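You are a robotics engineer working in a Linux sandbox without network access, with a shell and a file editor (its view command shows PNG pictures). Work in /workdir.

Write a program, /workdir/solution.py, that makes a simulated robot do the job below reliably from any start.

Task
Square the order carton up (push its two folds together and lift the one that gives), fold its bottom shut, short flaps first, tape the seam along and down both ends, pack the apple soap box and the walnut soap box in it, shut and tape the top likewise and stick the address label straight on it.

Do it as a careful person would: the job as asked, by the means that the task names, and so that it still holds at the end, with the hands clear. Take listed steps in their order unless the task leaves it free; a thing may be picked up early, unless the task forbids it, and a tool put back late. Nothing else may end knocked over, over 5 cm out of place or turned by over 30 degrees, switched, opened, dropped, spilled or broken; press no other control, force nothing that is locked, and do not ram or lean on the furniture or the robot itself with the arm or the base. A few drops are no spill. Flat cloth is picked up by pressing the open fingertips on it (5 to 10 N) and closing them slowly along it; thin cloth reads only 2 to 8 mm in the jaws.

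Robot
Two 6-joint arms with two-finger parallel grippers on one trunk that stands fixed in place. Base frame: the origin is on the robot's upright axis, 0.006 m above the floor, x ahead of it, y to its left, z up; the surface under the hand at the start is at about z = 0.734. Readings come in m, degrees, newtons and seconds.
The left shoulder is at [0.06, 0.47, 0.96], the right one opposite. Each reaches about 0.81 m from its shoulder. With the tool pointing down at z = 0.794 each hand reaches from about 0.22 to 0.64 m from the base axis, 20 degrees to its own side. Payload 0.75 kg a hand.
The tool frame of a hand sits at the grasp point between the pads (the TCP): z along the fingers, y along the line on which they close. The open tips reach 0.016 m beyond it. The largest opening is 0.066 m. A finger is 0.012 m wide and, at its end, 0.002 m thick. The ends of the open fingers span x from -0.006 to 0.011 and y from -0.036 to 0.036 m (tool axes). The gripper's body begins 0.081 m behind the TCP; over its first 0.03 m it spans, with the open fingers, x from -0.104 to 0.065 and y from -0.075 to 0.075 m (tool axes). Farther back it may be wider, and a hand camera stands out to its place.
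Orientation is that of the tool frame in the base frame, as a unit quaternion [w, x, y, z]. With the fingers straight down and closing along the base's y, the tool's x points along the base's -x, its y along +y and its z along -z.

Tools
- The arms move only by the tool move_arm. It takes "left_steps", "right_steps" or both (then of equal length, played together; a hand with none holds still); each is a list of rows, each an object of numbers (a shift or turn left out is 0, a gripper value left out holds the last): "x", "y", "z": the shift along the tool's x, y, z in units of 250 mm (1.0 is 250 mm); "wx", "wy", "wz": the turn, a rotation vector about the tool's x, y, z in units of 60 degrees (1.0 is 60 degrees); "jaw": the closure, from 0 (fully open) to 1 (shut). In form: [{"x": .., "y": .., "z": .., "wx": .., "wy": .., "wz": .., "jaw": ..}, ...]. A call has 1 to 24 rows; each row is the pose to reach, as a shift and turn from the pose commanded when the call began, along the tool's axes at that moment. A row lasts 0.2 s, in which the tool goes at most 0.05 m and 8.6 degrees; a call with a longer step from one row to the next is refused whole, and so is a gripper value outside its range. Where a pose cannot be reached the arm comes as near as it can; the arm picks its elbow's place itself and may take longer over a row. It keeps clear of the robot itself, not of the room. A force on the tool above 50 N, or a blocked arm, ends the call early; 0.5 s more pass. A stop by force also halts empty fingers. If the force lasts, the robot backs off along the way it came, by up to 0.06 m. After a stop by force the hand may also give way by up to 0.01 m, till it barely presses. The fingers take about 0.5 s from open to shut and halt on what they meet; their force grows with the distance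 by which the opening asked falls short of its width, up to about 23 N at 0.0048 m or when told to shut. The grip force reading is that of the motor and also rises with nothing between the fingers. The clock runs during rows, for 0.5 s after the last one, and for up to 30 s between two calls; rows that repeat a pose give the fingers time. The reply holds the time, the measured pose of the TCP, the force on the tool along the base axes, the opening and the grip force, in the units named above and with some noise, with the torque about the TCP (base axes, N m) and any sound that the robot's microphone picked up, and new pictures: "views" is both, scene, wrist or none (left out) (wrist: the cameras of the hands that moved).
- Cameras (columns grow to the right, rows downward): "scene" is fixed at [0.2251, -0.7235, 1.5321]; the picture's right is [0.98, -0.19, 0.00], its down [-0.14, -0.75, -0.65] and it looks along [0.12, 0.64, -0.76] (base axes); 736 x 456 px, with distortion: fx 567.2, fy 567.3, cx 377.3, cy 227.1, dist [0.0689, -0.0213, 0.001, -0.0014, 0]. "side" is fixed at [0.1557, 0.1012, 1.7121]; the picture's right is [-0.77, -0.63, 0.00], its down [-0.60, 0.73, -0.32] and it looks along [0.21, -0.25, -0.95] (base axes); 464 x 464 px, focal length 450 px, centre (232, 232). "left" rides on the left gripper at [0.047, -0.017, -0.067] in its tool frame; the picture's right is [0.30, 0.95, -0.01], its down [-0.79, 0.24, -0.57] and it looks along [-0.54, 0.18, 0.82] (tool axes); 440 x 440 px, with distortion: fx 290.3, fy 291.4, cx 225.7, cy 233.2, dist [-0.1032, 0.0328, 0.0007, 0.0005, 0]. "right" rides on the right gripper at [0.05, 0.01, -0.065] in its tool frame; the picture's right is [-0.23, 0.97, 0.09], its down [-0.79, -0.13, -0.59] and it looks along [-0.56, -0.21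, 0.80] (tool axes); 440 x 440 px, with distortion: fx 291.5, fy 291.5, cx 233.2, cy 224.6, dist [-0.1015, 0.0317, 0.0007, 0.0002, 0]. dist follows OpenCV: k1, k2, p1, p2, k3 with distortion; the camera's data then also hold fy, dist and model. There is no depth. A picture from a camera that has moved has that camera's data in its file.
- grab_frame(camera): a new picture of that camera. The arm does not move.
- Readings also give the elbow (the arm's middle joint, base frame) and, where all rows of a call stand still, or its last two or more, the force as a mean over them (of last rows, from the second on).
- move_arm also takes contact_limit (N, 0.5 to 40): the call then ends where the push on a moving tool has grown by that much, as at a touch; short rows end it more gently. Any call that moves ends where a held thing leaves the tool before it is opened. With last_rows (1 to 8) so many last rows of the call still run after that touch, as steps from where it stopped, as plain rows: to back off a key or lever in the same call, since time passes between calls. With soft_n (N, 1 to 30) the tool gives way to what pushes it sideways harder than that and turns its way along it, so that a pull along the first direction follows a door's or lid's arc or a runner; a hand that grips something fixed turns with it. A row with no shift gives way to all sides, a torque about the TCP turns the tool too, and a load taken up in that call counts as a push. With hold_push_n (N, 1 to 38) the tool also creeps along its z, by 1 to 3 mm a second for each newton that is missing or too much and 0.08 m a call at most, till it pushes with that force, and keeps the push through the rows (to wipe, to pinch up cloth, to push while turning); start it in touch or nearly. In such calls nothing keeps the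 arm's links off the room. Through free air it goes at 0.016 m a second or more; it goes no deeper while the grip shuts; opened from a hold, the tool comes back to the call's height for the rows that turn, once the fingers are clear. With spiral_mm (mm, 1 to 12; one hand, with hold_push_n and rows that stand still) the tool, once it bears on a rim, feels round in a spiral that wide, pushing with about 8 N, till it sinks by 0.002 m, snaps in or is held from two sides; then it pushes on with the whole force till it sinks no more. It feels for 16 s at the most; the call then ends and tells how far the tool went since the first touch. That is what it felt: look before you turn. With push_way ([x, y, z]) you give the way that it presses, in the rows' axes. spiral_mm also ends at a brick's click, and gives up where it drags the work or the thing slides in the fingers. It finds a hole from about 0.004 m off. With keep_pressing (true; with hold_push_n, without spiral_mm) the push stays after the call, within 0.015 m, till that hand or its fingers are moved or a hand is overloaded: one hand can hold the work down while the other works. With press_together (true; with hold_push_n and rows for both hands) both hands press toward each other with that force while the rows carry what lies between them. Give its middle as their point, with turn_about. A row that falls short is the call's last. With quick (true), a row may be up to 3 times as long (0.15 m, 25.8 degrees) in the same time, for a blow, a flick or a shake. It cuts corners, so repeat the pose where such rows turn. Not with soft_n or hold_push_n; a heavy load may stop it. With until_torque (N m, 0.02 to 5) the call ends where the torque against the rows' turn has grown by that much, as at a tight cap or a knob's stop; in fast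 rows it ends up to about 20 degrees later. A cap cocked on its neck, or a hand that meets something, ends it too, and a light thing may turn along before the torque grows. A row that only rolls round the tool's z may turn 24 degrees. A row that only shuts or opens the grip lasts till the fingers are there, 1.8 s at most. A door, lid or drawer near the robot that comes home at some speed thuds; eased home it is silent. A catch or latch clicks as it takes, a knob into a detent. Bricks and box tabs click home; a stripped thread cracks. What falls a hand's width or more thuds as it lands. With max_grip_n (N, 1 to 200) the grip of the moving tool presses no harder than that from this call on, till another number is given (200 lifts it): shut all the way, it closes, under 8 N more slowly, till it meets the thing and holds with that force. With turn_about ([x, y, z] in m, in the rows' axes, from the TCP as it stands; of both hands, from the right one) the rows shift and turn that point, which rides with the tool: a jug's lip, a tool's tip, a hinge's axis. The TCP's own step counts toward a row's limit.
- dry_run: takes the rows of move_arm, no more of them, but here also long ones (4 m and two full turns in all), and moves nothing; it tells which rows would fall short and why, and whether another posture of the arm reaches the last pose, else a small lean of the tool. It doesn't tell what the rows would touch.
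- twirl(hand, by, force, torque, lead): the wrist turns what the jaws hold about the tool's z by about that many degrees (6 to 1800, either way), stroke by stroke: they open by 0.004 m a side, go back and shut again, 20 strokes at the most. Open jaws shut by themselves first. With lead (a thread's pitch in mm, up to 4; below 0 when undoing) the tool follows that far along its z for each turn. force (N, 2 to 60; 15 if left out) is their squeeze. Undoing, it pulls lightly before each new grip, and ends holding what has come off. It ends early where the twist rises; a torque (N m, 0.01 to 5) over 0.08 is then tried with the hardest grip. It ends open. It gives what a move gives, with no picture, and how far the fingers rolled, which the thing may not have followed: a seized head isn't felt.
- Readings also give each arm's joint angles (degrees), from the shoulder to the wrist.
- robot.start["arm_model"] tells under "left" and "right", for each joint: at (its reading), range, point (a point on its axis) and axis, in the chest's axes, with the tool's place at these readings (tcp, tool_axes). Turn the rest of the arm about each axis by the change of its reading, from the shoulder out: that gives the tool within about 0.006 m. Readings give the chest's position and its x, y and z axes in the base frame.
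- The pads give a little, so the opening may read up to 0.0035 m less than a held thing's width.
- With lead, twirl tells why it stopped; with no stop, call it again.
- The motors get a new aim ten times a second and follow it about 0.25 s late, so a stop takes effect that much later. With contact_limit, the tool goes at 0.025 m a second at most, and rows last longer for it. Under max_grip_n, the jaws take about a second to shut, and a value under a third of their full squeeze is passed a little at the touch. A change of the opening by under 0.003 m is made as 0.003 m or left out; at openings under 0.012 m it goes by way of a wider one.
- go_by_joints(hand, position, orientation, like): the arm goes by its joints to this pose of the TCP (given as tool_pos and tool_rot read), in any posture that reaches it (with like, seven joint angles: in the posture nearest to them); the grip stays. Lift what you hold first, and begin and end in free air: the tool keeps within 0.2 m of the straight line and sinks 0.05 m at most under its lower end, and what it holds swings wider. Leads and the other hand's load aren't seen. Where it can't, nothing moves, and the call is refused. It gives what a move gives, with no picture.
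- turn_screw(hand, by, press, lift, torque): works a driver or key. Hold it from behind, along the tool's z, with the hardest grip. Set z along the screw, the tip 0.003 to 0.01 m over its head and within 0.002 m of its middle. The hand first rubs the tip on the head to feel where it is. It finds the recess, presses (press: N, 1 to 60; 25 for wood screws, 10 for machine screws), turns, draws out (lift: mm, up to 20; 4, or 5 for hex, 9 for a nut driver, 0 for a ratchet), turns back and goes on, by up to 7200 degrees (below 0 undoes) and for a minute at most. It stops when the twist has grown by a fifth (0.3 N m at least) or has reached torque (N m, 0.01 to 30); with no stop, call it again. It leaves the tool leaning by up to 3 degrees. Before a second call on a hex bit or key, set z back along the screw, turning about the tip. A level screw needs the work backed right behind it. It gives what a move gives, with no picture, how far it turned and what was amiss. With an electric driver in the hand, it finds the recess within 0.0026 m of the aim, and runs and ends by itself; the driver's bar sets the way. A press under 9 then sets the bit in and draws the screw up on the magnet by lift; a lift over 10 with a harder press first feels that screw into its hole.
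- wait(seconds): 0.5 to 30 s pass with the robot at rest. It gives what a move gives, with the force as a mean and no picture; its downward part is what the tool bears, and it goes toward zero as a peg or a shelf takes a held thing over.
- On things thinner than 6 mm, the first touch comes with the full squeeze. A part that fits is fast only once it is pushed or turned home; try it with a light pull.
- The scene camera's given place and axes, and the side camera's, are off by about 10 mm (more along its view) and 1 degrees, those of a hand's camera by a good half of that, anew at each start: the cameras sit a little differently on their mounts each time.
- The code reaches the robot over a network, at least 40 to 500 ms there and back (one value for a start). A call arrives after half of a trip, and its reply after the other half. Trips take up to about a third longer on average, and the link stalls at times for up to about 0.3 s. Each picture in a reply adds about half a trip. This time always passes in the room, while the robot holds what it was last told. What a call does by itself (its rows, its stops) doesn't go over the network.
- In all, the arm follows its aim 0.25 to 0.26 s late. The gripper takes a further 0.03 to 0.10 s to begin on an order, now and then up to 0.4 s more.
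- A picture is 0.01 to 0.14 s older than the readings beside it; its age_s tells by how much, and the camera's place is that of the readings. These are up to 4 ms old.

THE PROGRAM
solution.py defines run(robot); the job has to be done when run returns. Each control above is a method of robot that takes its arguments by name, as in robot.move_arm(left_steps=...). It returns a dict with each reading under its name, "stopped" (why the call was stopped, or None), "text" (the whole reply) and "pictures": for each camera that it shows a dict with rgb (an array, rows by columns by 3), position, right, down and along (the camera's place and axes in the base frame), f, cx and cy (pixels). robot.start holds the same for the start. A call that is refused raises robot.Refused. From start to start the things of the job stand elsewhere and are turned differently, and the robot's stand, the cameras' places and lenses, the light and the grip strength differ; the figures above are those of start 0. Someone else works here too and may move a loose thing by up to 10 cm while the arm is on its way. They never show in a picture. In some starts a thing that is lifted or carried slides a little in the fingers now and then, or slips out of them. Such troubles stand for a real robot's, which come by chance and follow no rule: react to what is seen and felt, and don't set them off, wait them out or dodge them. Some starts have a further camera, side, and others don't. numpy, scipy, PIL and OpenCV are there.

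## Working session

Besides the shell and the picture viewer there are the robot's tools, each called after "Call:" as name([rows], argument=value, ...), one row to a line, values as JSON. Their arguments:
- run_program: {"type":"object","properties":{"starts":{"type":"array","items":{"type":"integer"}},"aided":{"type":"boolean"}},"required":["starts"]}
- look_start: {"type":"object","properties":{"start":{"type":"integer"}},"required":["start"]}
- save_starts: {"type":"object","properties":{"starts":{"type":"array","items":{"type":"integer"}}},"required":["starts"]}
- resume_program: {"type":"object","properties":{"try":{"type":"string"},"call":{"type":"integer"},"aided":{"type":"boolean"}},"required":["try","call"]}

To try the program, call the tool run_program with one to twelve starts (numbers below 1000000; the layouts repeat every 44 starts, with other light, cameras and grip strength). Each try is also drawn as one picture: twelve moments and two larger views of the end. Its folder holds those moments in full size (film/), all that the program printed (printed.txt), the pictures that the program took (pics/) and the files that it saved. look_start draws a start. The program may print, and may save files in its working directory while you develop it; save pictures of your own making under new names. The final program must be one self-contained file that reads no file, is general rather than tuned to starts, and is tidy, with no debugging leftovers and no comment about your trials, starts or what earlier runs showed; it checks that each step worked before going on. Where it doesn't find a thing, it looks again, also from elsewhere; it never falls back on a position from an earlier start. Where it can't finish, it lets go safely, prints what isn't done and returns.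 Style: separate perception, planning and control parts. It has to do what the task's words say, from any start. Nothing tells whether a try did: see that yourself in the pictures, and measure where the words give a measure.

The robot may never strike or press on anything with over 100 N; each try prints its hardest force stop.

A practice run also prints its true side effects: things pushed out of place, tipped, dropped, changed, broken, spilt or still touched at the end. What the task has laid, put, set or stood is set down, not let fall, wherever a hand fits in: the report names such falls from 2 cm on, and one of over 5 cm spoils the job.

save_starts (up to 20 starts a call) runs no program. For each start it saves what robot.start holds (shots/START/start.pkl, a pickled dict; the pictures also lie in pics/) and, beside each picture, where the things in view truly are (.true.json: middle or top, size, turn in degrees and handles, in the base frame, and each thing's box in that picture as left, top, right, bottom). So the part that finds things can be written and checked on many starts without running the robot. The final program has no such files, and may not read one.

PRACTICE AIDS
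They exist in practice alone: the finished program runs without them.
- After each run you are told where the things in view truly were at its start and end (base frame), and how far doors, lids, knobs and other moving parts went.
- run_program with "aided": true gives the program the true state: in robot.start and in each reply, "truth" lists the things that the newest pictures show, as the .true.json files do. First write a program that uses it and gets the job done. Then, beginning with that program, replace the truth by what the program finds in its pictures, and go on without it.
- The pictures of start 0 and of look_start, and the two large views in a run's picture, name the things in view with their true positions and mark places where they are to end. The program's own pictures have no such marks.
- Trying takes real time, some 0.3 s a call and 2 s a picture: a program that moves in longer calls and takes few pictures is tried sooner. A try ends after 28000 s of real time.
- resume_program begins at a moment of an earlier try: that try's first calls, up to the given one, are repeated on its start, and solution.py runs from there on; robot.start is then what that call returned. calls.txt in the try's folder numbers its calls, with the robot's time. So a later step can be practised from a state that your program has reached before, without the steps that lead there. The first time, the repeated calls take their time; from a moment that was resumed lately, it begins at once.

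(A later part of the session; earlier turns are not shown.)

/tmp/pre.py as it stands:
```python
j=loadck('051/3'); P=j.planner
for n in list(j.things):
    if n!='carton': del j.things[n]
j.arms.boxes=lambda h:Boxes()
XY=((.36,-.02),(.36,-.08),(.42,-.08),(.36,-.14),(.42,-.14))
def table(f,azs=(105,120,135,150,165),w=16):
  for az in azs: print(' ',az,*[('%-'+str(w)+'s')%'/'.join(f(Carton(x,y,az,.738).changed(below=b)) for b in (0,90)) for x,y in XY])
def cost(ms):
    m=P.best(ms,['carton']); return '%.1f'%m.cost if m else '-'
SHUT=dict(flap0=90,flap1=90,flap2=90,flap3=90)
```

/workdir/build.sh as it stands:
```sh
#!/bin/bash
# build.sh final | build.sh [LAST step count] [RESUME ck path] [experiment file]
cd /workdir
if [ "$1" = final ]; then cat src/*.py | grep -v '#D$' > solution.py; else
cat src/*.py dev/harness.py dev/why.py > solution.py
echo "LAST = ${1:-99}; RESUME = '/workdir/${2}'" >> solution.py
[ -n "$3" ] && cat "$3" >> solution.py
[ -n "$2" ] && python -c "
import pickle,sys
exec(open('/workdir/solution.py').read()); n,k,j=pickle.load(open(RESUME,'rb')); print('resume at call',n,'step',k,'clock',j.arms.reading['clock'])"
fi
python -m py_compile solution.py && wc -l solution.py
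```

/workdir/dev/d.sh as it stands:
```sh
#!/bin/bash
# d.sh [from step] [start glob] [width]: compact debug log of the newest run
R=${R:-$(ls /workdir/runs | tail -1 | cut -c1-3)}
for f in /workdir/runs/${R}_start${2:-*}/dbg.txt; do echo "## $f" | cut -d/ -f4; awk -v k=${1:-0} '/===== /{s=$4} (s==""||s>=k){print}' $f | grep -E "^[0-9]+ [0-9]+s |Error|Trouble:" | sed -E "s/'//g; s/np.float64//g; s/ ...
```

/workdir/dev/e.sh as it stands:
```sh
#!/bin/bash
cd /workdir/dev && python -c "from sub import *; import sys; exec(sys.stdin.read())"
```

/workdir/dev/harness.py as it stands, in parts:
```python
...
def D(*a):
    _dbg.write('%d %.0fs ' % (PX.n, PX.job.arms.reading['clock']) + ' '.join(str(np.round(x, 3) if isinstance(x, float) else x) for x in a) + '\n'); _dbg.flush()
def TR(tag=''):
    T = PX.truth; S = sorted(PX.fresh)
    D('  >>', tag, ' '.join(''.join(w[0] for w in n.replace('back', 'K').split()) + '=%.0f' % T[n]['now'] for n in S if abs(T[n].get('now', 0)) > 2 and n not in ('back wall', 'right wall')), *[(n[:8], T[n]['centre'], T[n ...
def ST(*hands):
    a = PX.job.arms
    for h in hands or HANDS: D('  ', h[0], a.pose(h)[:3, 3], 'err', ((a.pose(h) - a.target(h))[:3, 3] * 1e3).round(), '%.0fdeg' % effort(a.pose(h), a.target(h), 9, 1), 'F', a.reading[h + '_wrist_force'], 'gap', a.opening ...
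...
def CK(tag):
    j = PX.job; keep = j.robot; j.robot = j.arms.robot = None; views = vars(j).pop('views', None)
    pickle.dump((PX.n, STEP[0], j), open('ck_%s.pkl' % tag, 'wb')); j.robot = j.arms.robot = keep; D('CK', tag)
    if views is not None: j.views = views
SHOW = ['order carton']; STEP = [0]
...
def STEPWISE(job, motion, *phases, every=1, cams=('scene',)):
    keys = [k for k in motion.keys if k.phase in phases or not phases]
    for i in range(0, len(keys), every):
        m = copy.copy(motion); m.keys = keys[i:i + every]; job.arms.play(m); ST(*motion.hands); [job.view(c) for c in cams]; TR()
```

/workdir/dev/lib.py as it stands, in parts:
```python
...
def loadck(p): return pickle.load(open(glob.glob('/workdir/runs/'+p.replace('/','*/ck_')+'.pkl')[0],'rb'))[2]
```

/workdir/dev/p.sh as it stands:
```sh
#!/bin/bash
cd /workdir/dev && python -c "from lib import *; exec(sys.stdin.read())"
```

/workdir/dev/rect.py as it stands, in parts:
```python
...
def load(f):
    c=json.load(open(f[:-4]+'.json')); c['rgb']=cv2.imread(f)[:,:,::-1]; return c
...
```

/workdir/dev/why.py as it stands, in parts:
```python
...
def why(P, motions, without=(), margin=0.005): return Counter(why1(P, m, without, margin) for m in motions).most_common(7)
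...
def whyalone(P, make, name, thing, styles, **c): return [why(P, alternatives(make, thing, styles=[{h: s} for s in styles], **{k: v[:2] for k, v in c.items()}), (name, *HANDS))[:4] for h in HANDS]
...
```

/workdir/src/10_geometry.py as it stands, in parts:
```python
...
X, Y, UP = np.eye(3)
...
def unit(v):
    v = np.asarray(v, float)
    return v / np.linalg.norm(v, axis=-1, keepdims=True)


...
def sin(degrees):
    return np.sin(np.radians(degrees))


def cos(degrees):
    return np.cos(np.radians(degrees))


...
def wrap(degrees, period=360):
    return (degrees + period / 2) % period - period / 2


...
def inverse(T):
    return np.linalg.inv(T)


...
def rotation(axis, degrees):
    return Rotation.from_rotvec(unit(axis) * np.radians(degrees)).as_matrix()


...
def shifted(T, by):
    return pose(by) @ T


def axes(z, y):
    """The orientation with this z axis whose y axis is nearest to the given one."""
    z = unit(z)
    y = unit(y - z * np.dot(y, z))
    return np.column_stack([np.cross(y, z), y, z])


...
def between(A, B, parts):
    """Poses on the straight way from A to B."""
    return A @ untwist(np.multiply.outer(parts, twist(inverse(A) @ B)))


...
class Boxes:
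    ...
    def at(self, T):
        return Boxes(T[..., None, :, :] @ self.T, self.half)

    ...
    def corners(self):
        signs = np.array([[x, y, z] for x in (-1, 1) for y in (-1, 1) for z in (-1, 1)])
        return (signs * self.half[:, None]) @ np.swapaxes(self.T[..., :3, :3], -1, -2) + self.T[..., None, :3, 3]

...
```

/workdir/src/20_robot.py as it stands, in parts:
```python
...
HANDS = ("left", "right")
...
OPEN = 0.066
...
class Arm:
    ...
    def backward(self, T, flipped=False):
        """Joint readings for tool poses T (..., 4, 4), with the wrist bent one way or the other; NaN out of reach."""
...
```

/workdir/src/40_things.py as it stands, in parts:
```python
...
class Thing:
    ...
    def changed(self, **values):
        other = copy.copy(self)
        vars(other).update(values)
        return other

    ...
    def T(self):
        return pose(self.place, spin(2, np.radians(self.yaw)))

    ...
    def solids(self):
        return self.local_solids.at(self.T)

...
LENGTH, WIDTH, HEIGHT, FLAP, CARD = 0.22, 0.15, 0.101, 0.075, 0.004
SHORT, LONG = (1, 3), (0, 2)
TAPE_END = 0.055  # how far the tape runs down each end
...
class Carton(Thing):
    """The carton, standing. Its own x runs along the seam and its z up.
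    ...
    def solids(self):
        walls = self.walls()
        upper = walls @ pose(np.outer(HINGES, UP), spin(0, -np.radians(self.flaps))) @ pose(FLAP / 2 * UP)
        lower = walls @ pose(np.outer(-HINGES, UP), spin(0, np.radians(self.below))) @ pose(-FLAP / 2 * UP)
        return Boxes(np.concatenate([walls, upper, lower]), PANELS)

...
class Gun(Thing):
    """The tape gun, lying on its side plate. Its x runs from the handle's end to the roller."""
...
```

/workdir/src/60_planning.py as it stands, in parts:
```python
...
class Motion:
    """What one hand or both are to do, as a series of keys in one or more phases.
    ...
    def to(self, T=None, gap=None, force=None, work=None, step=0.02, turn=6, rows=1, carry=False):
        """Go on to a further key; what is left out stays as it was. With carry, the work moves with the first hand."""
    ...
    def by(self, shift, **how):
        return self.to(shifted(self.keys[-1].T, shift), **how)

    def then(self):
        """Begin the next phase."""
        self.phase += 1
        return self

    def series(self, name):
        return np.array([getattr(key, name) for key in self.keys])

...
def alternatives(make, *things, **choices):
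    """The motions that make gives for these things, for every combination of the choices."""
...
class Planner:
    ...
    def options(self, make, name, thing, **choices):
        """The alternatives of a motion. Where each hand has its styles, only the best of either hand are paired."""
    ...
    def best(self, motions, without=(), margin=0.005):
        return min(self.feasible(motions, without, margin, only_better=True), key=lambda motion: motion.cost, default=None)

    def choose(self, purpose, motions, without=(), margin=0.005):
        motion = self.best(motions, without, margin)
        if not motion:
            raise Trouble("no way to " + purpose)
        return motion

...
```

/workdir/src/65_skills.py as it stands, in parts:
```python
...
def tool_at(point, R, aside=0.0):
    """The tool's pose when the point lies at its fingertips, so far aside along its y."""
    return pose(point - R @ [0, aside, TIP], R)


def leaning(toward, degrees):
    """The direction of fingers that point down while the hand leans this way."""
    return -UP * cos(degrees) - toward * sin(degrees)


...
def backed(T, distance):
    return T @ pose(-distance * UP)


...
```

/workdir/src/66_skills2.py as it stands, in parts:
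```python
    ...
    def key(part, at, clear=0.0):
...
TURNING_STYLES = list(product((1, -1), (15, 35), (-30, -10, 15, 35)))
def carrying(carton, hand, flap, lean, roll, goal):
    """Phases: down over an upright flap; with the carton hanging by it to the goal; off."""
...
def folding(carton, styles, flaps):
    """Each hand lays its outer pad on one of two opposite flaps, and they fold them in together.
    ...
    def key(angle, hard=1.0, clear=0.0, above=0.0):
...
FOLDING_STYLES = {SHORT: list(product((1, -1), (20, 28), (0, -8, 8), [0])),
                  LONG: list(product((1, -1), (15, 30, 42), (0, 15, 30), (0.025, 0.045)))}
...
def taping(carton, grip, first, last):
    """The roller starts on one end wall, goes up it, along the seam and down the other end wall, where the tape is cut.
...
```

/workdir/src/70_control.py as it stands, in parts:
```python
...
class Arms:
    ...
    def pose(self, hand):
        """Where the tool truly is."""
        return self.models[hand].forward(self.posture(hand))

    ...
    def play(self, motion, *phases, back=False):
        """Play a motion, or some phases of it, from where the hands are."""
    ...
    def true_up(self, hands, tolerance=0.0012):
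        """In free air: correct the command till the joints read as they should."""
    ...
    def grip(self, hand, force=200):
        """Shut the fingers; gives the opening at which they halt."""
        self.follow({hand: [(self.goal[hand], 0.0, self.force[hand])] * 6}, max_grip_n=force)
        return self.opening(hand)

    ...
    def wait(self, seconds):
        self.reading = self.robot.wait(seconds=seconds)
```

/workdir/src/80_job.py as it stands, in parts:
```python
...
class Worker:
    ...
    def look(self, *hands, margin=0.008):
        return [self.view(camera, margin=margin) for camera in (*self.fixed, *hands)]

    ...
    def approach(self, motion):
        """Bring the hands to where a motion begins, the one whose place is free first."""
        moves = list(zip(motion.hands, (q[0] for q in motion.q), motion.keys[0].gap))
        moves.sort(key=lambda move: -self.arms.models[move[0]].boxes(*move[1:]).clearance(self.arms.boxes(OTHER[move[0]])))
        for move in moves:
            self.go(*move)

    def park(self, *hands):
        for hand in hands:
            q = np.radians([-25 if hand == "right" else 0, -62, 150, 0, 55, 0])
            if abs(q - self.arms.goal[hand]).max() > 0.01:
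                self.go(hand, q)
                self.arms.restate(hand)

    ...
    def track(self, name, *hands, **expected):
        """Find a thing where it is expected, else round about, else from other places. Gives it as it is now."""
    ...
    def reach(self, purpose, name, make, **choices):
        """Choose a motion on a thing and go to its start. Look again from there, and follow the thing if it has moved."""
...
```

View /workdir/pics/m.png

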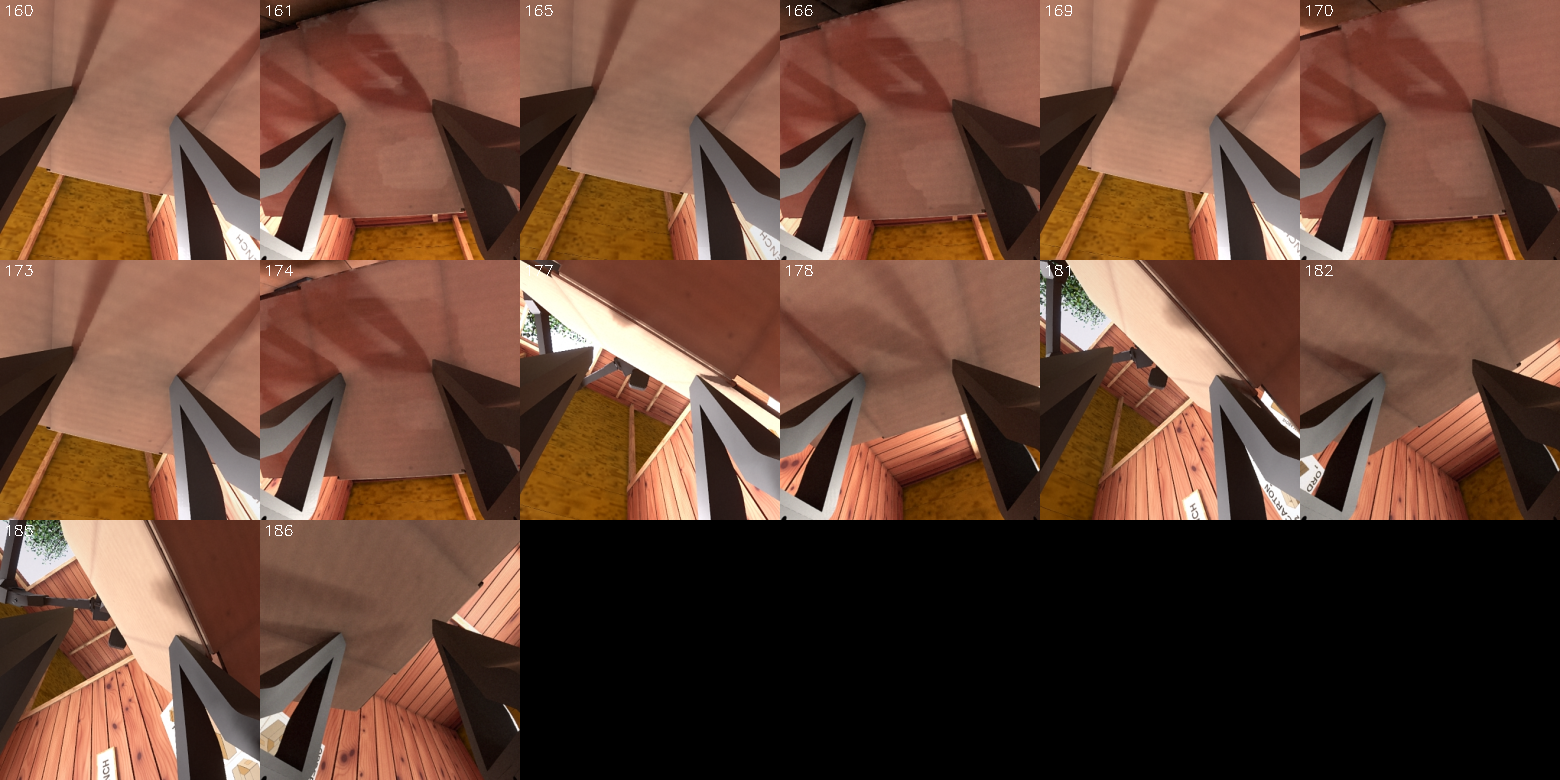

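```bash
cd /workdir && dev/e.sh <<'EOF'
cut(66,'def carrying(','def folding(','''def carrying(carton, hand, flap, along, lean, roll, goal):
    """The carton is taken by an open flap. If it lies, it is tipped up with its lower edge near the table, so that it can't sag.

    Phases: onto the flap; to the goal; off.
    """
    grasp = carton.solids().T[4 + flap] @ pose((along, 0, FLAP / 2 - 0.016), axes(leaning(X, lean), roll * Y))
    end = goal.changed(yaw=carton.yaw + wrap(goal.yaw - carton.yaw, 180)).middle
    motion = Motion(hand, backed(grasp, 0.06), 0.035, carton.solids(), cost=goal.cost + 0.005 * abs(lean) + 5 * abs(along))
    motion.to(grasp, step=0.012).then()
    for middle in between(carton.middle, end, np.linspace(0, 1, 7)):
        moved = middle @ inverse(carton.middle)
        lift = carton.table + 0.004 + 0.033 * middle[2, 2] - carton.solids().at(moved).corners()[..., 2].min()
        motion.to(shifted(moved @ grasp, lift * UP), gap=0, step=0.01, turn=3, carry=True)
    motion.to(end @ inverse(carton.middle) @ grasp, step=0.006, carry=True)
    return motion.then().to(backed(motion.keys[-1].T, 0.06), gap=0.035)


''')
sub(40,"local_outline, local_solids, tint = None, None, None","local_outline, local_solids, tint, cost = None, None, None, 0.0")
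EOF
dev/p.sh <<'EOF'
j=loadck('051/3'); P=j.planner; c=j.things['carton']
for x,y in ((.36,-.05),(.40,-.08),(.42,-.14)):
  for az in (110,125,135,150):
    t=time.time()
    g=Carton(x,y,az,c.table)
    o=[]
    for h in HANDS:
      m=P.best(P.options(carrying,'carton',c,hand=[h],flap=SHORT,along=(-.05,0,.05),lean=(-60,-45,-30,30,45,60),roll=(1,-1),goal=[g]),['carton',*HANDS])
      o.append(m and (round(m.cost,2),[v for v in m.choice.values() if np.isscalar(v)]))
    print(round(x,2),round(y,2),az,o,round(time.time()-t,1))
EOF
```

```text
0.36 -0.05 110 [None, None] 0.3
0.36 -0.05 125 [None, None] 0.3
0.36 -0.05 135 [None, None] 0.3
0.36 -0.05 150 [None, None] 0.3
0.4 -0.08 110 [None, None] 0.3
0.4 -0.08 125 [None, None] 0.3
0.4 -0.08 135 [None, None] 0.3
0.4 -0.08 150 [None, None] 0.3
0.42 -0.14 110 [None, None] 0.3
0.42 -0.14 125 [None, None] 0.3
0.42 -0.14 135 [None, None] 0.3
0.42 -0.14 150 [None, None] 0.3
```

```bash
cd /workdir && dev/p.sh <<'EOF'
j=loadck('051/3'); P=j.planner; c=j.things['carton']
g=Carton(.38,-.06,115,c.table)
for h,f in (('right',1),('left',3)):
  for lean in (-75,-60,-45,-30,30,45,60,75):
    print(h,lean,why(P,alternatives(carrying,c,hand=[h],flap=[f],along=(-.05,0,.05),lean=[lean],roll=(1,-1),goal=[g]),['carton',*HANDS]))
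EOF
```

```text
right -75 [('r j4 p1', 4), ('r j4 p0', 2)]
right -60 [('r j4 p1', 3), ('r j4 p0', 2), ('r j1 p0', 1)]
right -45 [('r j1 p0', 4), ('r j4 p0', 2)]
right -30 [('r j1 p0', 4), ('r j5 p1', 1), ('r fore-stand p1', 1)]
right 30 [('r reach p1', 4), ('r reach p2', 2)]
right 45 [('r reach p1', 4), ('r reach p2', 2)]
right 60 [('r reach p1', 6)]
right 75 [('r reach p1', 6)]
left -75 [('l reach p2', 4), ('l d405-stand p0', 1), ('l cam-stand p0', 1)]
left -60 [('l reach p1', 2), ('l reach p2', 2), ('l d405-stand p0', 1), ('l cam-stand p1', 1)]
left -45 [('l reach p2', 4), ('l d405-stand p0', 1), ('l cam-stand p0', 1)]
left -30 [('l reach p2', 2), ('l finger-stand p0', 2), ('l d405-stand p0', 1), ('l cam-stand p0', 1)]
left 30 [('l j1 p0', 6)]
left 45 [('l j1 p0', 4), ('l reach p0', 2)]
left 60 [('l j1 p0', 4), ('l reach p0', 2)]
left 75 [('l reach p0', 4), ('l j1 p0', 2)]
```

```bash
cd /workdir && dev/p.sh <<'EOF'
j=loadck('051/3'); P=j.planner; c=j.things['carton']
for x,y in ((.33,-.05),(.33,-.1),(.36,-.05),(.36,-.1),(.40,-.08),(.42,-.14)):
  o=[]
  for az in (80,95,110,120):
      g=Carton(x,y,az,c.table)
      m=P.best(P.options(carrying,'carton',c,hand=['right'],flap=[1],along=(-.05,-.025,0,.025,.05),lean=(25,35,45,60),roll=(1,-1),goal=[g]),['carton',*HANDS])
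      o.append(m and (round(float(m.cost),2),[v for v in m.choice.values() if np.isscalar(v)][2:]))
  print(round(x,2),round(y,2),o)
EOF
```

```text
0.33 -0.05 [None, None, None, None]
0.33 -0.1 [None, None, None, None]
0.36 -0.05 [None, None, None, None]
0.36 -0.1 [None, None, None, None]
0.4 -0.08 [None, None, None, None]
0.42 -0.14 [None, None, None, None]
```

```bash
cd /workdir && dev/p.sh <<'EOF'
j=loadck('051/3'); P=j.planner; c=j.things['carton']
for g in (Carton(.33,-.1,95,c.table),Carton(.33,-.14,80,c.table)):
  for lean in (25,35,45,60):
    print(lean,why(P,alternatives(carrying,c,hand=['right'],flap=[1],along=(-.05,0,.05),lean=[lean],roll=(1,-1),goal=[g]),['carton',*HANDS]))
g=Carton(.33,-.1,95,c.table)
for roll in (1,-1):
  m=carrying(c,'right',1,0.025,45,roll,g); T=m.series('T')[::2,0]
  print(np.c_[T[:,:3,3],np.degrees(j.arms.models['right'].backward(T)).round()])
EOF
```

```text
25 [('r d405-stand p0', 2), ('r j3 p1', 1), ('r finger-stand p0', 1), ('r j5 p0', 1), ('r cam-stand p0', 1)]
35 [('r j4 p2', 2), ('r j5 p0', 1), ('r d405-stand p1', 1), ('r cam-stand p0', 1), ('r d405-stand p0', 1)]
45 [('r j4 p2', 2), ('r reach p2', 2), ('r cam-stand p0', 1), ('r d405-stand p0', 1)]
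60 [('r j4 p2', 4), ('r reach p2', 2)]
25 [('r j3 p1', 2), ('r d405-stand p0', 2), ('r finger-stand p0', 1), ('r cam-stand p0', 1)]
35 [('r d405-stand p0', 2), ('r j3 p1', 1), ('r d405-stand p1', 1), ('r cam-stand p0', 1), ('r finger-work p0', 1)]
45 [('r cam-stand p0', 2), ('r d405-stand p0', 2), ('r finger-work p1', 2)]
60 [('r j4 p2', 4), ('r cam-stand p1', 1), ('r d405-stand p0', 1)]
[[  0.2225  -0.2251   0.8843  86.      -2.     144.     -70.      50.     135.    ]
 [  0.2647  -0.2203   0.8419  76.       9.     143.     -86.      42.     146.    ]
 [  0.2672  -0.2201   0.8786  71.      -1.     140.     -64.      39.     118.    ]
 [  0.2754  -0.2194   0.9382  61.      -8.     127.     -27.      49.      73.    ]
 [  0.2897  -0.2182   0.9842  52.      -5.     112.      -8.      67.      51.    ]
 [  0.3189  -0.2156   1.0236  41.       8.      88.       6.      95.      39.    ]
 [  0.3647  -0.2114   1.006   32.      35.      61.      20.     124.      37.    ]
 [  0.3859  -0.2106   0.9903  31.      40.      54.      20.     125.      36.    ]]
[[   0.2225   -0.2251    0.8843   86.       -2.      144.      -70.       50.      -45.    ]
 [   0.2647   -0.2203    0.8419   76.        9.      143.      -86.       42.      -34.    ]
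 [   0.2672   -0.2201    0.8786   71.       -1.      140.      -64.       39.      -62.    ]
 [   0.2754   -0.2194    0.9382   61.       -8.      127.      -27.       49.     -107.    ]
 [   0.2897   -0.2182    0.9842   52.       -5.      112.       -8.       67.     -129.    ]
 [   0.3189   -0.2156    1.0236   41.        8.       88.        6.       95.     -141.    ]
 [   0.3647   -0.2114    1.006    32.       35.       61.       20.      124.     -143.    ]
 [   0.3859   -0.2106    0.9903   31.       40.       54.       20.      125.     -144.    ]]
```

```bash
cd /workdir && dev/e.sh <<'EOF'
sub(66,'''            inward = wall[:3, 1]
            line = unit(np.cross(UP, inward))
            R = axes(rotation(line, np.interp(part, (0, 1), tilts)) @ inward, roll * line)
            T.append(moved @ tool_at(wall[:3, 3] - (0.004 + clear) * inward, R))
            forces.append(moved[:3, :3] @ inward * (0 if clear else 7))
''','''            line, inward, upward, spot = wall[:3].T
            tilt, raised = np.interp(part, (0, 1), tilts), max(carton.table + 0.1 - spot[2], 0) * line[2] * line
            T.append(moved @ tool_at(spot + raised - (0.004 + clear) * inward, axes(cos(tilt) * inward - sin(tilt) * upward, roll * line)))
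            forces.append(moved[:3, :3] @ inward * (0 if clear else 13))
''')
sub(66,"TURNING_STYLES = list(product((1, -1), (15, 35), (-30, -10, 15, 35)))","TURNING_STYLES = list(product((1, -1), (0, 15, 30), (0, 15, 30)))")
EOF
dev/p.sh <<'EOF'
j=loadck('051/3'); P=j.planner; c=j.things['carton']
for x,y in ((c.x,c.y),(.36,-.05),(.40,-.08)):
  for az in (94,110,125,135):
    g=Carton(x,y,az,c.table); k=dict(styles=TURNING_STYLES,walls=[SHORT],turn=[90],goal=[g],height=[.17])
    m=P.best(P.options(turning_over,'carton',c,**k),['carton'])
    print(round(x,2),round(y,2),az,(round(m.cost,2),m.choice['styles']) if m else whyalone(P,turning_over,'carton',c,**k))
EOF
```

```text
0.36 -0.1 94 (np.float64(1.47), {'left': (-1, 0, 0), 'right': (1, 0, 15)})
0.36 -0.1 110 (np.float64(1.47), {'left': (-1, 0, 0), 'right': (1, 0, 15)})
0.36 -0.1 125 (np.float64(1.77), {'left': (-1, 0, 30), 'right': (1, 0, 15)})
0.36 -0.1 135 (np.float64(2.6), {'left': (-1, 0, 30), 'right': (1, 0, 30)})
0.36 -0.05 94 (np.float64(1.47), {'left': (-1, 0, 0), 'right': (1, 0, 15)})
0.36 -0.05 110 (np.float64(1.47), {'left': (-1, 0, 0), 'right': (1, 0, 15)})
0.36 -0.05 125 (np.float64(1.81), {'left': (-1, 0, 30), 'right': (1, 0, 15)})
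0.36 -0.05 135 (np.float64(2.78), {'left': (-1, 0, 30), 'right': (1, 0, 30)})
0.4 -0.08 94 (np.float64(1.53), {'left': (-1, 0, 0), 'right': (1, 0, 15)})
0.4 -0.08 110 (np.float64(1.47), {'left': (-1, 0, 0), 'right': (1, 0, 15)})
0.4 -0.08 125 (np.float64(1.78), {'left': (-1, 0, 15), 'right': (1, 0, 30)})
0.4 -0.08 135 [[('l d405-stand p3', 6), ('l d405-stand p0', 6), ('l motor-stand p3', 3), ('ok', 2)], [('r reach p3', 12), ('r reach p2', 6)]]
```

```bash
cd /workdir && cat > /tmp/x.py <<'EOF'
def experiment(job):
    A=job.arms; c=job.things['carton']; g=Carton(.37,-.06,120,c.table)
    m=job.reach('stand','carton',turning_over,styles=TURNING_STYLES,walls=[SHORT],turn=[90],goal=[g],height=[.17])
    A.play(m,0); ST(); job.look(); TR()
    A.play(m,1); ST(); job.look(); TR()
    STEPWISE(job,m,2,every=2,cams=('scene','left','right'))
    A.play(m,3)
    assert not any('thud' in h for h in A.heard)
    job.things['carton']=g; job.track('carton',*HANDS); TR(); CK('stood')
    m=job.reach('short','carton',folding,styles=FOLDING_STYLES[SHORT],flaps=[SHORT])
    A.play(m,0); A.true_up(HANDS)
    STEPWISE(job,m,1,every=3)
    A.wait(4); A.play(m,2)
    job.track('carton',*HANDS,flap1=90,flap3=90); TR(); CK('short')
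    m=job.reach('long','carton',folding,styles=FOLDING_STYLES[LONG],flaps=[LONG])
    A.play(m,0); A.true_up(HANDS)
    STEPWISE(job,m,1,every=3)
    A.wait(4); A.play(m,2)
    job.track('carton',*HANDS,flap0=55,flap2=55); TR(); CK('long')
EOF
./build.sh 0 runs/051_start3/ck_3.pkl /tmp/x.py
```

```text
resume at call 145 step 3 clock 228.1
1937 solution.py
```

Call:
resume_program(try="051_start3", call=145, aided=true)

```text
start 3: the program ran to its end; ended at 343 s after 99 calls; force stops 0; side effects: none; picture: runs/054_start3/film.png
truly, at the start (base frame, m): order carton middle [0.403, -0.085, 0.739], turned -82.0 degrees; apple soap box middle [0.366, 0.352, 0.752], turned -157.0 degrees; order carton inside top [0.359, -0.091, 0.816], turned -82.0 degrees; walnut soap box middle [0.364, 0.217, 0.752], turned 119.0 degrees; address label middle [0.533, 0.14, 0.813], turned -75.0 degrees; order carton left bottom flap middle [0.314, -0.062, 0.746], turned to 0.0 degrees (shut 90.0, open 0.0); order carton left wall middle [0.398, -0.05, 0.746], turned to 2.0 degrees (shut 90.0, open 0.0); order carton front bottom flap middle [0.316, -0.098, 0.739], turned to 0.0 degrees (shut 90.0, open 0.0); order carton left top flap middle [0.482, -0.038, 0.746], turned to 0.0 degrees (shut 90.0, open 0.0); order carton front top flap middle [0.491, -0.072, 0.739], turned to 0.0 degrees (shut 90.0, open 0.0); order carton back bottom flap middle [0.337, -0.246, 0.748], turned to 0.0 degrees (shut 90.0, open 0.0); order carton back wall middle [0.425, -0.233, 0.748], turned to 178.0 degrees (shut 90.0, open 0.0); label feeder middle [0.558, 0.146, 0.775], turned -75.0 degrees; order carton right bottom flap middle [0.346, -0.28, 0.742], turned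 to -0.0 degrees (shut 90.0, open 0.0); order carton right wall middle [0.43, -0.268, 0.742], turned to 2.0 degrees (shut 90.0, open 0.0); order carton back top flap middle [0.513, -0.22, 0.748], turned to 0.0 degrees (shut 90.0, open 0.0)
truly, at the end (base frame, m): order carton middle [0.305, -0.096, 0.864], turned -58.0 degrees; apple soap box middle [0.366, 0.352, 0.752], turned -157.0 degrees; order carton inside top [0.37, -0.056, 0.909], turned -58.0 degrees; walnut soap box middle [0.54, 0.317, 0.752], turned 119.0 degrees; address label middle [0.533, 0.14, 0.813], turned -75.0 degrees; order carton front bottom flap middle [0.33, -0.081, 0.938], turned to 52.0 degrees (shut 90.0, open 0.0); order carton back bottom flap middle [0.413, -0.037, 0.938], turned to 52.1 degrees (shut 90.0, open 0.0); order carton left bottom flap middle [0.332, 0.003, 0.909], turned to 92.0 degrees (shut 90.0, open 0.0); order carton right bottom flap middle [0.412, -0.121, 0.909], turned to 93.0 degrees (shut 90.0, open 0.0); order carton left wall middle [0.313, 0.036, 0.864], turned to 87.4 degrees (shut 90.0, open 0.0); order carton back wall middle [0.439, -0.022, 0.864], turned to 92.6 degrees (shut 90.0, open 0.0); order carton right wall middle [0.43, -0.154, 0.864], turned to 87.4 degrees (shut 90.0, open 0.0); order carton front top flap middle [0.305, -0.096, 0.775], turned to 0.4 degrees (shut 90.0, open 0.0); order carton left top flap middle [0.314, 0.036, 0.779], turned to 1.0 degrees (shut 90.0, open 0.0); order carton right top flap middle [0.43, -0.154, 0.779], turned to -0.0 degrees (shut 90.0, open 0.0); order carton back top flap middle [0.438, -0.022, 0.775], turned to 0.9 degrees (shut 90.0, open 0.0)
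truly, parts that move: order carton left bottom flap turns from 90 (shut) to 0 (open) degrees: 0 at the start, 0 to 155.3 on the way, 92 at the end; order carton left wall turns from 90 (shut) to 0 (open) degrees: 2 at the start, 2 to 91.6 on the way, 87.4 at the end; order carton front bottom flap turns from 90 (shut) to 0 (open) degrees: 0 at the start, 0 to 90.4 on the way, 52 at the end; order carton left top flap turns from 90 (shut) to 0 (open) degrees: 0 at the start, 0 to 1 on the way, 1 at the end; order carton front top flap turns from 90 (shut) to 0 (open) degrees: 0 at the start, -2.3 to 2.4 on the way, 0.4 at the end; order carton back bottom flap turns from 90 (shut) to 0 (open) degrees: 0 at the start, 0 to 90.4 on the way, 52.1 at the end; order carton back wall turns from 90 (shut) to 0 (open) degrees: 178 at the start, 88.4 to 178 on the way, 92.6 at the end; order carton right bottom flap turns from 90 (shut) to 0 (open) degrees: -0 at the start, -0 to 156.4 on the way, 93 at the end
clock 342 calls 244 cpu 12
```

```bash
cd /workdir && dev/d.sh
```

```text
054_start3
145 229s stand {styles:{left:(-1 0 15) right:(1 0 15)} turn:90 height:.17} 1.617
152 242s see carton {x:.362 y:-.098 yaw:-86.9 corner:89.1 f0:.5 f1:.0 f2:-1.7 f3:1.8} agr [(.7 203) (.79 229) (.53 33) (.56 33)] res .68 err [. 2. 1.] .1
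157 250s l [.357 .031 .835] err [ 2. . -4.] 1deg F [-3.8 19.9 2.2] gap .06
157 250s r [ .373 -.232 .837] err [ 4. -2. -.] 1deg F [-.7 -17.3 1.5] gap .06
159 250s >> lw=89 (order ca [.366 -.098 .739] -87.0 0)
160 253s l [.358 .03 .866] err [ 2. . -2.] 0deg F [3.9 10.5 -6.8] gap .06
160 253s r [ .372 -.232 .866] err [ 3. -1. -2.] 0deg F [4.2 -13.1 -6.8] gap .06
162 253s >> lw=90 (order ca [.366 -.098 .769] -87.0 1)
163 255s l [.357 .031 .927] err [ 2. 1. -2.] 0deg F [4.7 11.0 -6.6] gap .06
163 255s r [ .371 -.232 .926] err [ 1. -2. -3.] 1deg F [5.0 -13.4 -5.4] gap .06
166 255s >> lw=90 (order ca [.365 -.098 .83] -87.0 1)
167 258s l [.352 .044 .926] err [ 6. 1. -1.] 1deg F [3.1 9.1 -6.5] gap .06
167 258s r [ .401 -.215 .925] err [-. -3. -1.] 1deg F [-2.9 -14.7 2.2] gap .06
170 258s >> lw=92 (order ca [.331 -.093 .839] -80.0 30)
171 261s l [.341 .055 .92 ] err [ 5. 1. -.] 0deg F [.2 9.0 -6.9] gap .06
171 261s r [ .432 -.194 .921] err [ 2. -5. -.] 0deg F [-.8 -15.8 1.0] gap .06
174 261s >> lw=91 (order ca [.309 -.095 .865] -71.0 60)
175 264s l [.325 .062 .91 ] err [ 1. -. -2.] 0deg F [-3.4 8.2 -7.4] gap .06
175 264s r [ .458 -.17 .913] err [ 5. -7. 1.] 1deg F [-.1 -15.3 1.6] gap .06
178 264s >> lw=90 (order ca [.304 -.097 .902] -61.0 89)
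179 267s l [.324 .062 .871] err [ 1. -1. 6.] 1deg F [-13.0 25.4 9.9] gap .06
179 267s r [ .46 -.169 .872] err [ 7. -7. 6.] 2deg F [2.2 -19.6 10.3] gap .06
182 267s >> lw=89 (order ca [.304 -.097 .864] -60.0 90)
187 270s see carton {x:.369 y:-.058 yaw:120.1 corner:88.8 f0:1.4 f1:2.1 f2:-1.4 f3:-1.2} agr [(.62 305) (.72 228) (.55 49) (.58 32)] res .69 err [-3. 1. -.] .1
187 270s >> lw=89 (order ca [.304 -.097 .864] -60.0 90)
187 270s CK stood
187 270s short {styles:{left:(-1 20 0 0) right:(1 20 0 0)}} 2.254
193 281s see carton {x:.371 y:-.058 yaw:119.9 corner:88.5 f0:2.1 f1:1.2 f2:-1.9 f3:.3} agr [(.69 162) (.72 182) (.64 97) (.56 97)] res .63 err [-. 2. -.] -.1
201 292s l [.328 .016 .977] err [-. -1. -1.] 0deg F [-6.4 11.7 .9] gap .035
201 292s r [ .421 -.133 .983] err [ 5. -. 6.] 1deg F [-.9 -6.7 1.8] gap .035
202 292s >> lbf=20 lw=88 rbf=18 (order ca [.304 -.097 .864] -59.0 90)
203 294s l [ .335 -.005 .964] err [-3. -2. .] 0deg F [-3.6 8.3 4.0] gap .034
203 294s r [ .405 -.111 .966] err [-. 2. 2.] 1deg F [4.6 -.3 6.4] gap .034
204 294s >> ftf=2 lbf=50 lw=88 rbf=54 (order ca [.302 -.099 .864] -59.0 90)
205 296s l [ .341 -.015 .94 ] err [-3. -2. -1.] 1deg F [-1.8 1.6 5.3] gap .034
205 296s r [ .398 -.101 .94 ] err [-. 1. -1.] 0deg F [.8 .1 5.7] gap .034
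206 296s >> ftf=2 lbf=84 lw=88 rbf=86 (order ca [.301 -.099 .864] -60.0 90)
207 298s l [ .336 -.006 .909] err [-3. -2. -4.] 1deg F [-.9 1.2 .1] gap .016
207 298s r [ .396 -.106 .91 ] err [-8. 6. -3.] 2deg F [-1.6 4.3 3.7] gap .015
208 298s >> lbf=119 lw=89 rbf=116 (order ca [.298 -.096 .864] -61.0 90)
209 301s l [.325 .015 .892] err [-3. -. -2.] 1deg F [10.2 -19.8 -2.3] gap .015
209 301s r [ .407 -.125 .891] err [-7. 6. -3.] 1deg F [-3.8 11.0 3.1] gap .014
210 301s >> lbf=155 lw=89 rbf=156 (order ca [.297 -.093 .866] -61.0 90)
216 309s see carton {x:.368 y:-.057 yaw:119.6 corner:87.9 f0:1.5 f1:91.3 f2:-1.1 f3:90.9} agr [(.68 195) (.71 102) (.29 96) (.47 106)] res .68 err [-1. 2. -.] -.4
216 309s >> lbf=92 lw=88 rbf=93 (order ca [.301 -.095 .864] -60.0 90)
216 309s CK short
216 309s long {styles:{left:(-1 15 30 .045) right:(-1 15 15 .025)}} 2.194
222 318s see carton {x:.368 y:-.055 yaw:120.1 corner:88.3 f0:1.3 f1:93.7 f2:-.8 f3:92.7} agr [(.63 294) (.72 124) (.47 113) (.57 135)] res .61 err [-. 3. -.] .1
231 330s l [.392 .017 .985] err [8. 3. 5.] 2deg F [12.1 -.7 2.0] gap .035
231 330s r [ .342 -.105 .981] err [ 3. -2. -1.] 1deg F [-9.1 -12.8 .7] gap .035
232 330s >> Kbf=14 fbf=22 lbf=92 lw=87 rbf=93 (order ca [.303 -.097 .864] -59.0 90)
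233 332s l [.371 .004 .973] err [6. 1. 8.] 2deg F [7.5 -.1 5.6] gap .035
233 332s r [ .361 -.094 .966] err [ 1. -1. -2.] 1deg F [-6.2 -9.9 3.2] gap .034
234 332s >> Kbf=46 fbf=55 lbf=92 lw=87 rbf=93 (order ca [.303 -.097 .864] -59.0 90)
235 334s l [ .357 -.005 .941] err [ 3. -1. -1.] 1deg F [4.3 -2.3 12.9] gap .034
235 334s r [ .369 -.088 .942] err [-1. -2. -2.] 0deg F [1.0 .6 8.8] gap .034
236 334s >> Kbf=90 fbf=88 lbf=92 lw=88 rbf=93 (order ca [.304 -.096 .864] -58.0 90)
237 335s l [ .358 -.004 .94 ] err [ 6. -. 7.] 1deg F [1.4 1.7 19.3] gap .034
237 335s r [ .371 -.087 .94 ] err [-. -1. 5.] 0deg F [-.4 -2.2 18.1] gap .034
238 335s >> Kbf=90 Ktf=2 fbf=90 ftf=-2 lbf=92 lw=88 rbf=93 (order ca [.306 -.095 .864] -58.0 90)
244 342s see carton {x:.372 y:-.06 yaw:121.0 corner:88.3 f0:54.3 f1:89.9 f2:55.0 f3:93.2} agr [(.67 288) (.71 89) (.58 166) (.46 157)] res .66 err [-. -2. -.] -1.0
244 342s >> Kbf=52 fbf=52 lbf=92 lw=87 rbf=93 (order ca [.305 -.096 .864] -58.0 90)
244 342s CK long
```

```bash
cd /workdir && dev/e.sh <<'EOF'
cut(66,'def gun_grip(','def taping(','''def seam_of(carton):
    """The middle of the shut carton's top, and the way along its seam to the left."""
    return carton.middle[:3, 3] + (HEIGHT + CARD) / 2 * UP, carton.T[:3, 0] * np.sign(carton.T[1, 0])


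def holding(carton, along, aside, lean, swing, roll):
    """The left fingertips press the carton's top down: astride the seam, or aside from it. Phases: on; off."""
    top, ahead = seam_of(carton)
    out = rotation(UP, -swing) @ ahead
    touch = tool_at(top + along * ahead + aside * np.cross(ahead, UP) + 0.004 * UP, axes(leaning(out, lean), roll * np.cross(out, UP)))
    motion = Motion("left", shifted(touch, (0.03 if aside else 0.075) * UP), 0.034 if aside else OPEN, carton.solids(), cost=0.005 * lean)
    for angle in () if aside else (48, 60, 75):
        motion.to(shifted(touch, 0.058 * cos(angle) * UP), 2 * (WIDTH / 2 - 0.058 * sin(angle)), -10 * UP * (angle > 50), step=0.008, rows=3)
    motion.to(touch, 0.034, step=0.008).to(force=-(10 if aside else 16) * UP, rows=4).then()
    return motion.to(force=0, rows=3).by(0.04 * UP, step=0.012)


def gun_grip(pivot):
    """The tool's pose on the tape gun's handle."""
    return pose((-0.027, -0.0175, 0.029), axes(leaning(-X, pivot), -Y))


''')
sub(66,'''    ahead = carton.T[:3, 0] * np.sign(carton.T[1, 0])
    top, end = carton.middle[:3, 3] + (HEIGHT + CARD) / 2 * UP, LENGTH / 2 + CARD
''','''    (top, ahead), end = seam_of(carton), LENGTH / 2 + CARD
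''')
sub(66,"return motion.to(**key(end, TAPE_END, 0, 42, clear=0.03), step=0.008)","return motion.to(**key(end, TAPE_END, 0, 42, clear=0.015), step=0.005).by(0.06 * UP)")
EOF
dev/p.sh <<'EOF'
exec(open('/tmp/pre.py').read())
XY=[(x,y) for y in (-.02,-.06,-.10,-.14) for x in (.36,.39,.42,.45)]
def tab(f,azs=(115,125,135,145,155)):
  for az in azs: print(' ',az,*[''.join('#' if f(Carton(x,y,az,.738).changed(below=b)) else '.' for b in (0,90))+(' |' if x==.45 else '') for x,y in XY])
B=lambda ms:P.best(ms,['carton'])
for pv in (30,40,50,60):
  print('tape',pv); tab(lambda c:B(alternatives(taping,c.changed(**SHUT),grip=[gun_grip(pv)],first=(80,90,100),last=[28])))
print('astride'); tab(lambda c:B(alternatives(holding,c.changed(**SHUT),along=[.065],aside=[0],lean=(25,37),swing=[0],roll=(1,-1))))
print('aside'); tab(lambda c:B(alternatives(holding,c.changed(**SHUT),along=[0,.05],aside=[.058],lean=(30,40),swing=[60,90],roll=(1,-1))))
print('short'); tab(lambda c:B(P.options(folding,'carton',c,styles=FOLDING_STYLES[SHORT],flaps=[SHORT])))
print('long'); tab(lambda c:B(P.options(folding,'carton',c.changed(flap1=90,flap3=90),styles=FOLDING_STYLES[LONG],flaps=[LONG])))
EOF
```

```text
tape 30
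  115 .. .. .. .. | .. .. .. .. | .. .. .. .. | #. #. ## ## |
  125 .. .. .. .. | .. .. .. .. | #. #. #. #. | #. #. #. #. |
  135 #. #. #. #. | #. #. #. #. | #. #. #. #. | #. #. #. #. |
  145 #. #. #. #. | #. #. #. #. | #. #. #. #. | #. .. #. .. |
  155 #. #. #. #. | #. #. .. #. | .. .. .. .. | .. .. .. .. |
tape 40
  115 .. .. .. .. | .. .. .. .. | .. .. .. .. | .. .. .. .. |
  125 .. .. .. .. | .. .. .. .. | .. .# .. .. | ## ## ## ## |
  135 .. .. .. .. | #. ## ## ## | #. ## ## ## | #. ## ## ## |
  145 #. ## ## ## | #. ## ## ## | #. ## ## ## | #. ## ## ## |
  155 #. #. ## ## | #. #. ## ## | #. #. #. #. | #. #. #. #. |
tape 50
  115 .. .. .. .. | .. .. .. .. | .. .. .. .. | .. .. .. .. |
  125 .. .. .. .. | .. .. .. .. | .. .. .. .. | ## ## ## .# |
  135 .. .. .. .. | .. .. .. .. | #. ## ## ## | #. ## ## ## |
  145 #. ## ## ## | #. ## ## ## | #. ## ## ## | #. ## ## ## |
  155 #. #. ## ## | #. #. ## ## | #. #. ## ## | #. #. ## ## |
tape 60
  115 .. .. .. .. | .. .. .. .. | .. .. .. .. | .. .. .. .. |
  125 .. .. .. .. | .. .. .. .. | .. .. .. .. | .. .. .. .. |
  135 .. .. .. .. | .. .. .. .. | .. .# .# .# | #. ## ## ## |
  145 .. .. .. .. | #. ## ## ## | #. ## ## ## | #. ## ## ## |
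  155 #. #. ## .# | #. #. ## .# | #. #. ## ## | #. #. ## ## |
astride
  115 ## ## ## ## | ## ## ## ## | ## ## ## ## | ## ## ## ## |
  125 ## ## ## ## | ## ## ## ## | ## ## ## ## | ## ## ## ## |
  135 ## ## ## ## | ## ## ## ## | ## ## ## ## | ## ## ## ## |
  145 ## ## ## ## | ## ## ## ## | ## ## ## ## | ## ## ## ## |
  155 ## ## ## ## | ## ## ## ## | ## ## ## ## | ## ## ## .# |
aside
  115 ## ## ## .# | ## ## .# .. | ## .# .. .. | .# .. .. .. |
  125 ## ## ## ## | ## ## ## ## | ## ## ## .. | ## .# .. .. |
  135 ## ## ## ## | ## ## ## ## | ## ## ## ## | ## ## ## .# |
  145 ## ## ## ## | ## ## ## ## | ## ## ## ## | ## ## ## ## |
  155 ## ## ## ## | ## ## ## ## | ## ## ## ## | ## ## ## ## |
short
  115 ## ## ## ## | ## ## ## ## | ## ## .# .. | .# .. .. .. |
  125 ## ## .# .. | ## ## ## .# | ## ## .# .. | .# .. .. .. |
  135 ## .# .. .. | ## ## .# .. | ## ## .# .. | .. .. .. .. |
  145 .# .. .. .. | .# .# .. .. | ## .# .. .. | .. .. .. .. |
  155 .. .. .. .. | .. .. .. .. | .# .. .. .. | .. .. .. .. |
long
  115 ## ## ## ## | ## ## ## .# | ## ## .# .. | ## .# .. .. |
  125 ## ## ## ## | ## ## ## ## | ## ## ## .# | ## ## .# .. |
  135 ## ## ## ## | ## ## ## ## | ## ## ## ## | ## ## ## .# |
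  145 ## ## ## ## | ## ## ## ## | ## ## ## ## | ## ## ## ## |
  155 .# ## ## ## | #. ## ## ## | ## ## ## ## | ## ## ## ## |
```

```bash
cd /workdir && dev/e.sh <<'EOF'
sub(66,'''def taping(''','''def taking_gun(gun, pivot):
    """Phases: down to the handle; up."""
    grasp = gun.T @ gun_grip(pivot)
    motion = Motion("right", shifted(grasp, 0.07 * UP), OPEN, gun.solids(), cost=0.1 * abs(pivot - 42))
    return motion.to(grasp, gap=0.05, step=0.012).then().by(0.1 * UP, gap=0, step=0.008, carry=True)


def taping(''')
sub(66,"TURNING_STYLES = list(product((1, -1), (0, 15, 30), (0, 15, 30)))","TURNING_STYLES = list(product((1, -1), (0, 20, 40), (0, 20, 40)))")
sub(66,"np.linspace(0, 1, abs(turn) // 15 + 1)","np.linspace(0, 1, abs(turn) // 15 + 2)")
EOF
cat > /tmp/x.py <<'EOF'
SHOW.append('red tape gun')
def experiment(job):
    A=job.arms; P=job.planner; c=job.things['carton']; g=c.changed(x=.40,y=-.09,yaw=140)
    m=job.reach('shift','carton',turning_over,styles=TURNING_STYLES,walls=[SHORT,LONG],turn=[0],goal=[g],height=[.15])
    A.play(m); job.things['carton']=g; job.track('carton',*HANDS); TR(); job.park('left'); CK('shifted')
    m=job.reach('gun','gun',taking_gun,pivot=(42,35,28,20))
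    A.play(m,0); A.true_up(['right']); job.look('right'); TR(); D('grip',A.grip('right')); ST('right'); job.look('right'); TR()
    A.play(m,1); ST('right'); job.look('right'); TR()
    job.home=job.things.pop('gun'); job.grip=gun_grip(m.choice['pivot']); A.load['right']=Gun.local_solids.at(inverse(job.grip)); CK('gun')
    c=job.things['carton']; shut=c.changed(flap0=90,flap1=90,flap2=90,flap3=90)
    t=P.choose('tape',alternatives(taping,shut,grip=[job.grip],first=(90,),last=[28]),['carton','left'])
    job.approach(t); ST('right'); job.look(); TR()
    h=P.choose('hold',alternatives(holding,shut,along=[.065],aside=[0],lean=(25,37),swing=[0],roll=(1,-1)),['carton']); D(h.choice)
    job.approach(h); job.look(*HANDS); A.true_up(['left']); CK('above')
    STEPWISE(job,h,0,every=2,cams=('scene','left')); CK('held')
EOF
./build.sh 0 runs/054_start3/ck_long.pkl /tmp/x.py; dev/p.sh <<'EOF'
j=loadck('054/long'); P=j.planner; c=j.things['carton']; g=c.changed(x=.40,y=-.09,yaw=140)
for w in SHORT,LONG:
    k=dict(styles=TURNING_STYLES,walls=[w],turn=[0],goal=[g],height=[.15])
    m=P.best(P.options(turning_over,'carton',c,**k),['carton']); print((round(m.cost,2),m.choice['styles']) if m else whyalone(P,turning_over,'carton',c,**k))
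for pv in (42,35,28,20): print(pv,why(P,[taking_gun(j.things['gun'],pv)],['gun']))
EOF
```

```text
resume at call 244 step 3 clock 342.4
1956 solution.py
[[('l j3 p0', 6), ('l cam-stand p3', 6), ('l j3 p1', 3), ('jump', 3)], [('r reach p3', 12), ('r reach p2', 6)]]
[[('l reach p0', 18)], [('r j3 p2', 6), ('r cam-stand p0', 6), ('jump', 5), ('r fore-stand p3', 1)]]
42 [('r finger-work p1', 1)]
35 [('r finger-work p1', 1)]
28 [('r finger-work p1', 1)]
20 [('r finger-work p1', 1)]
```

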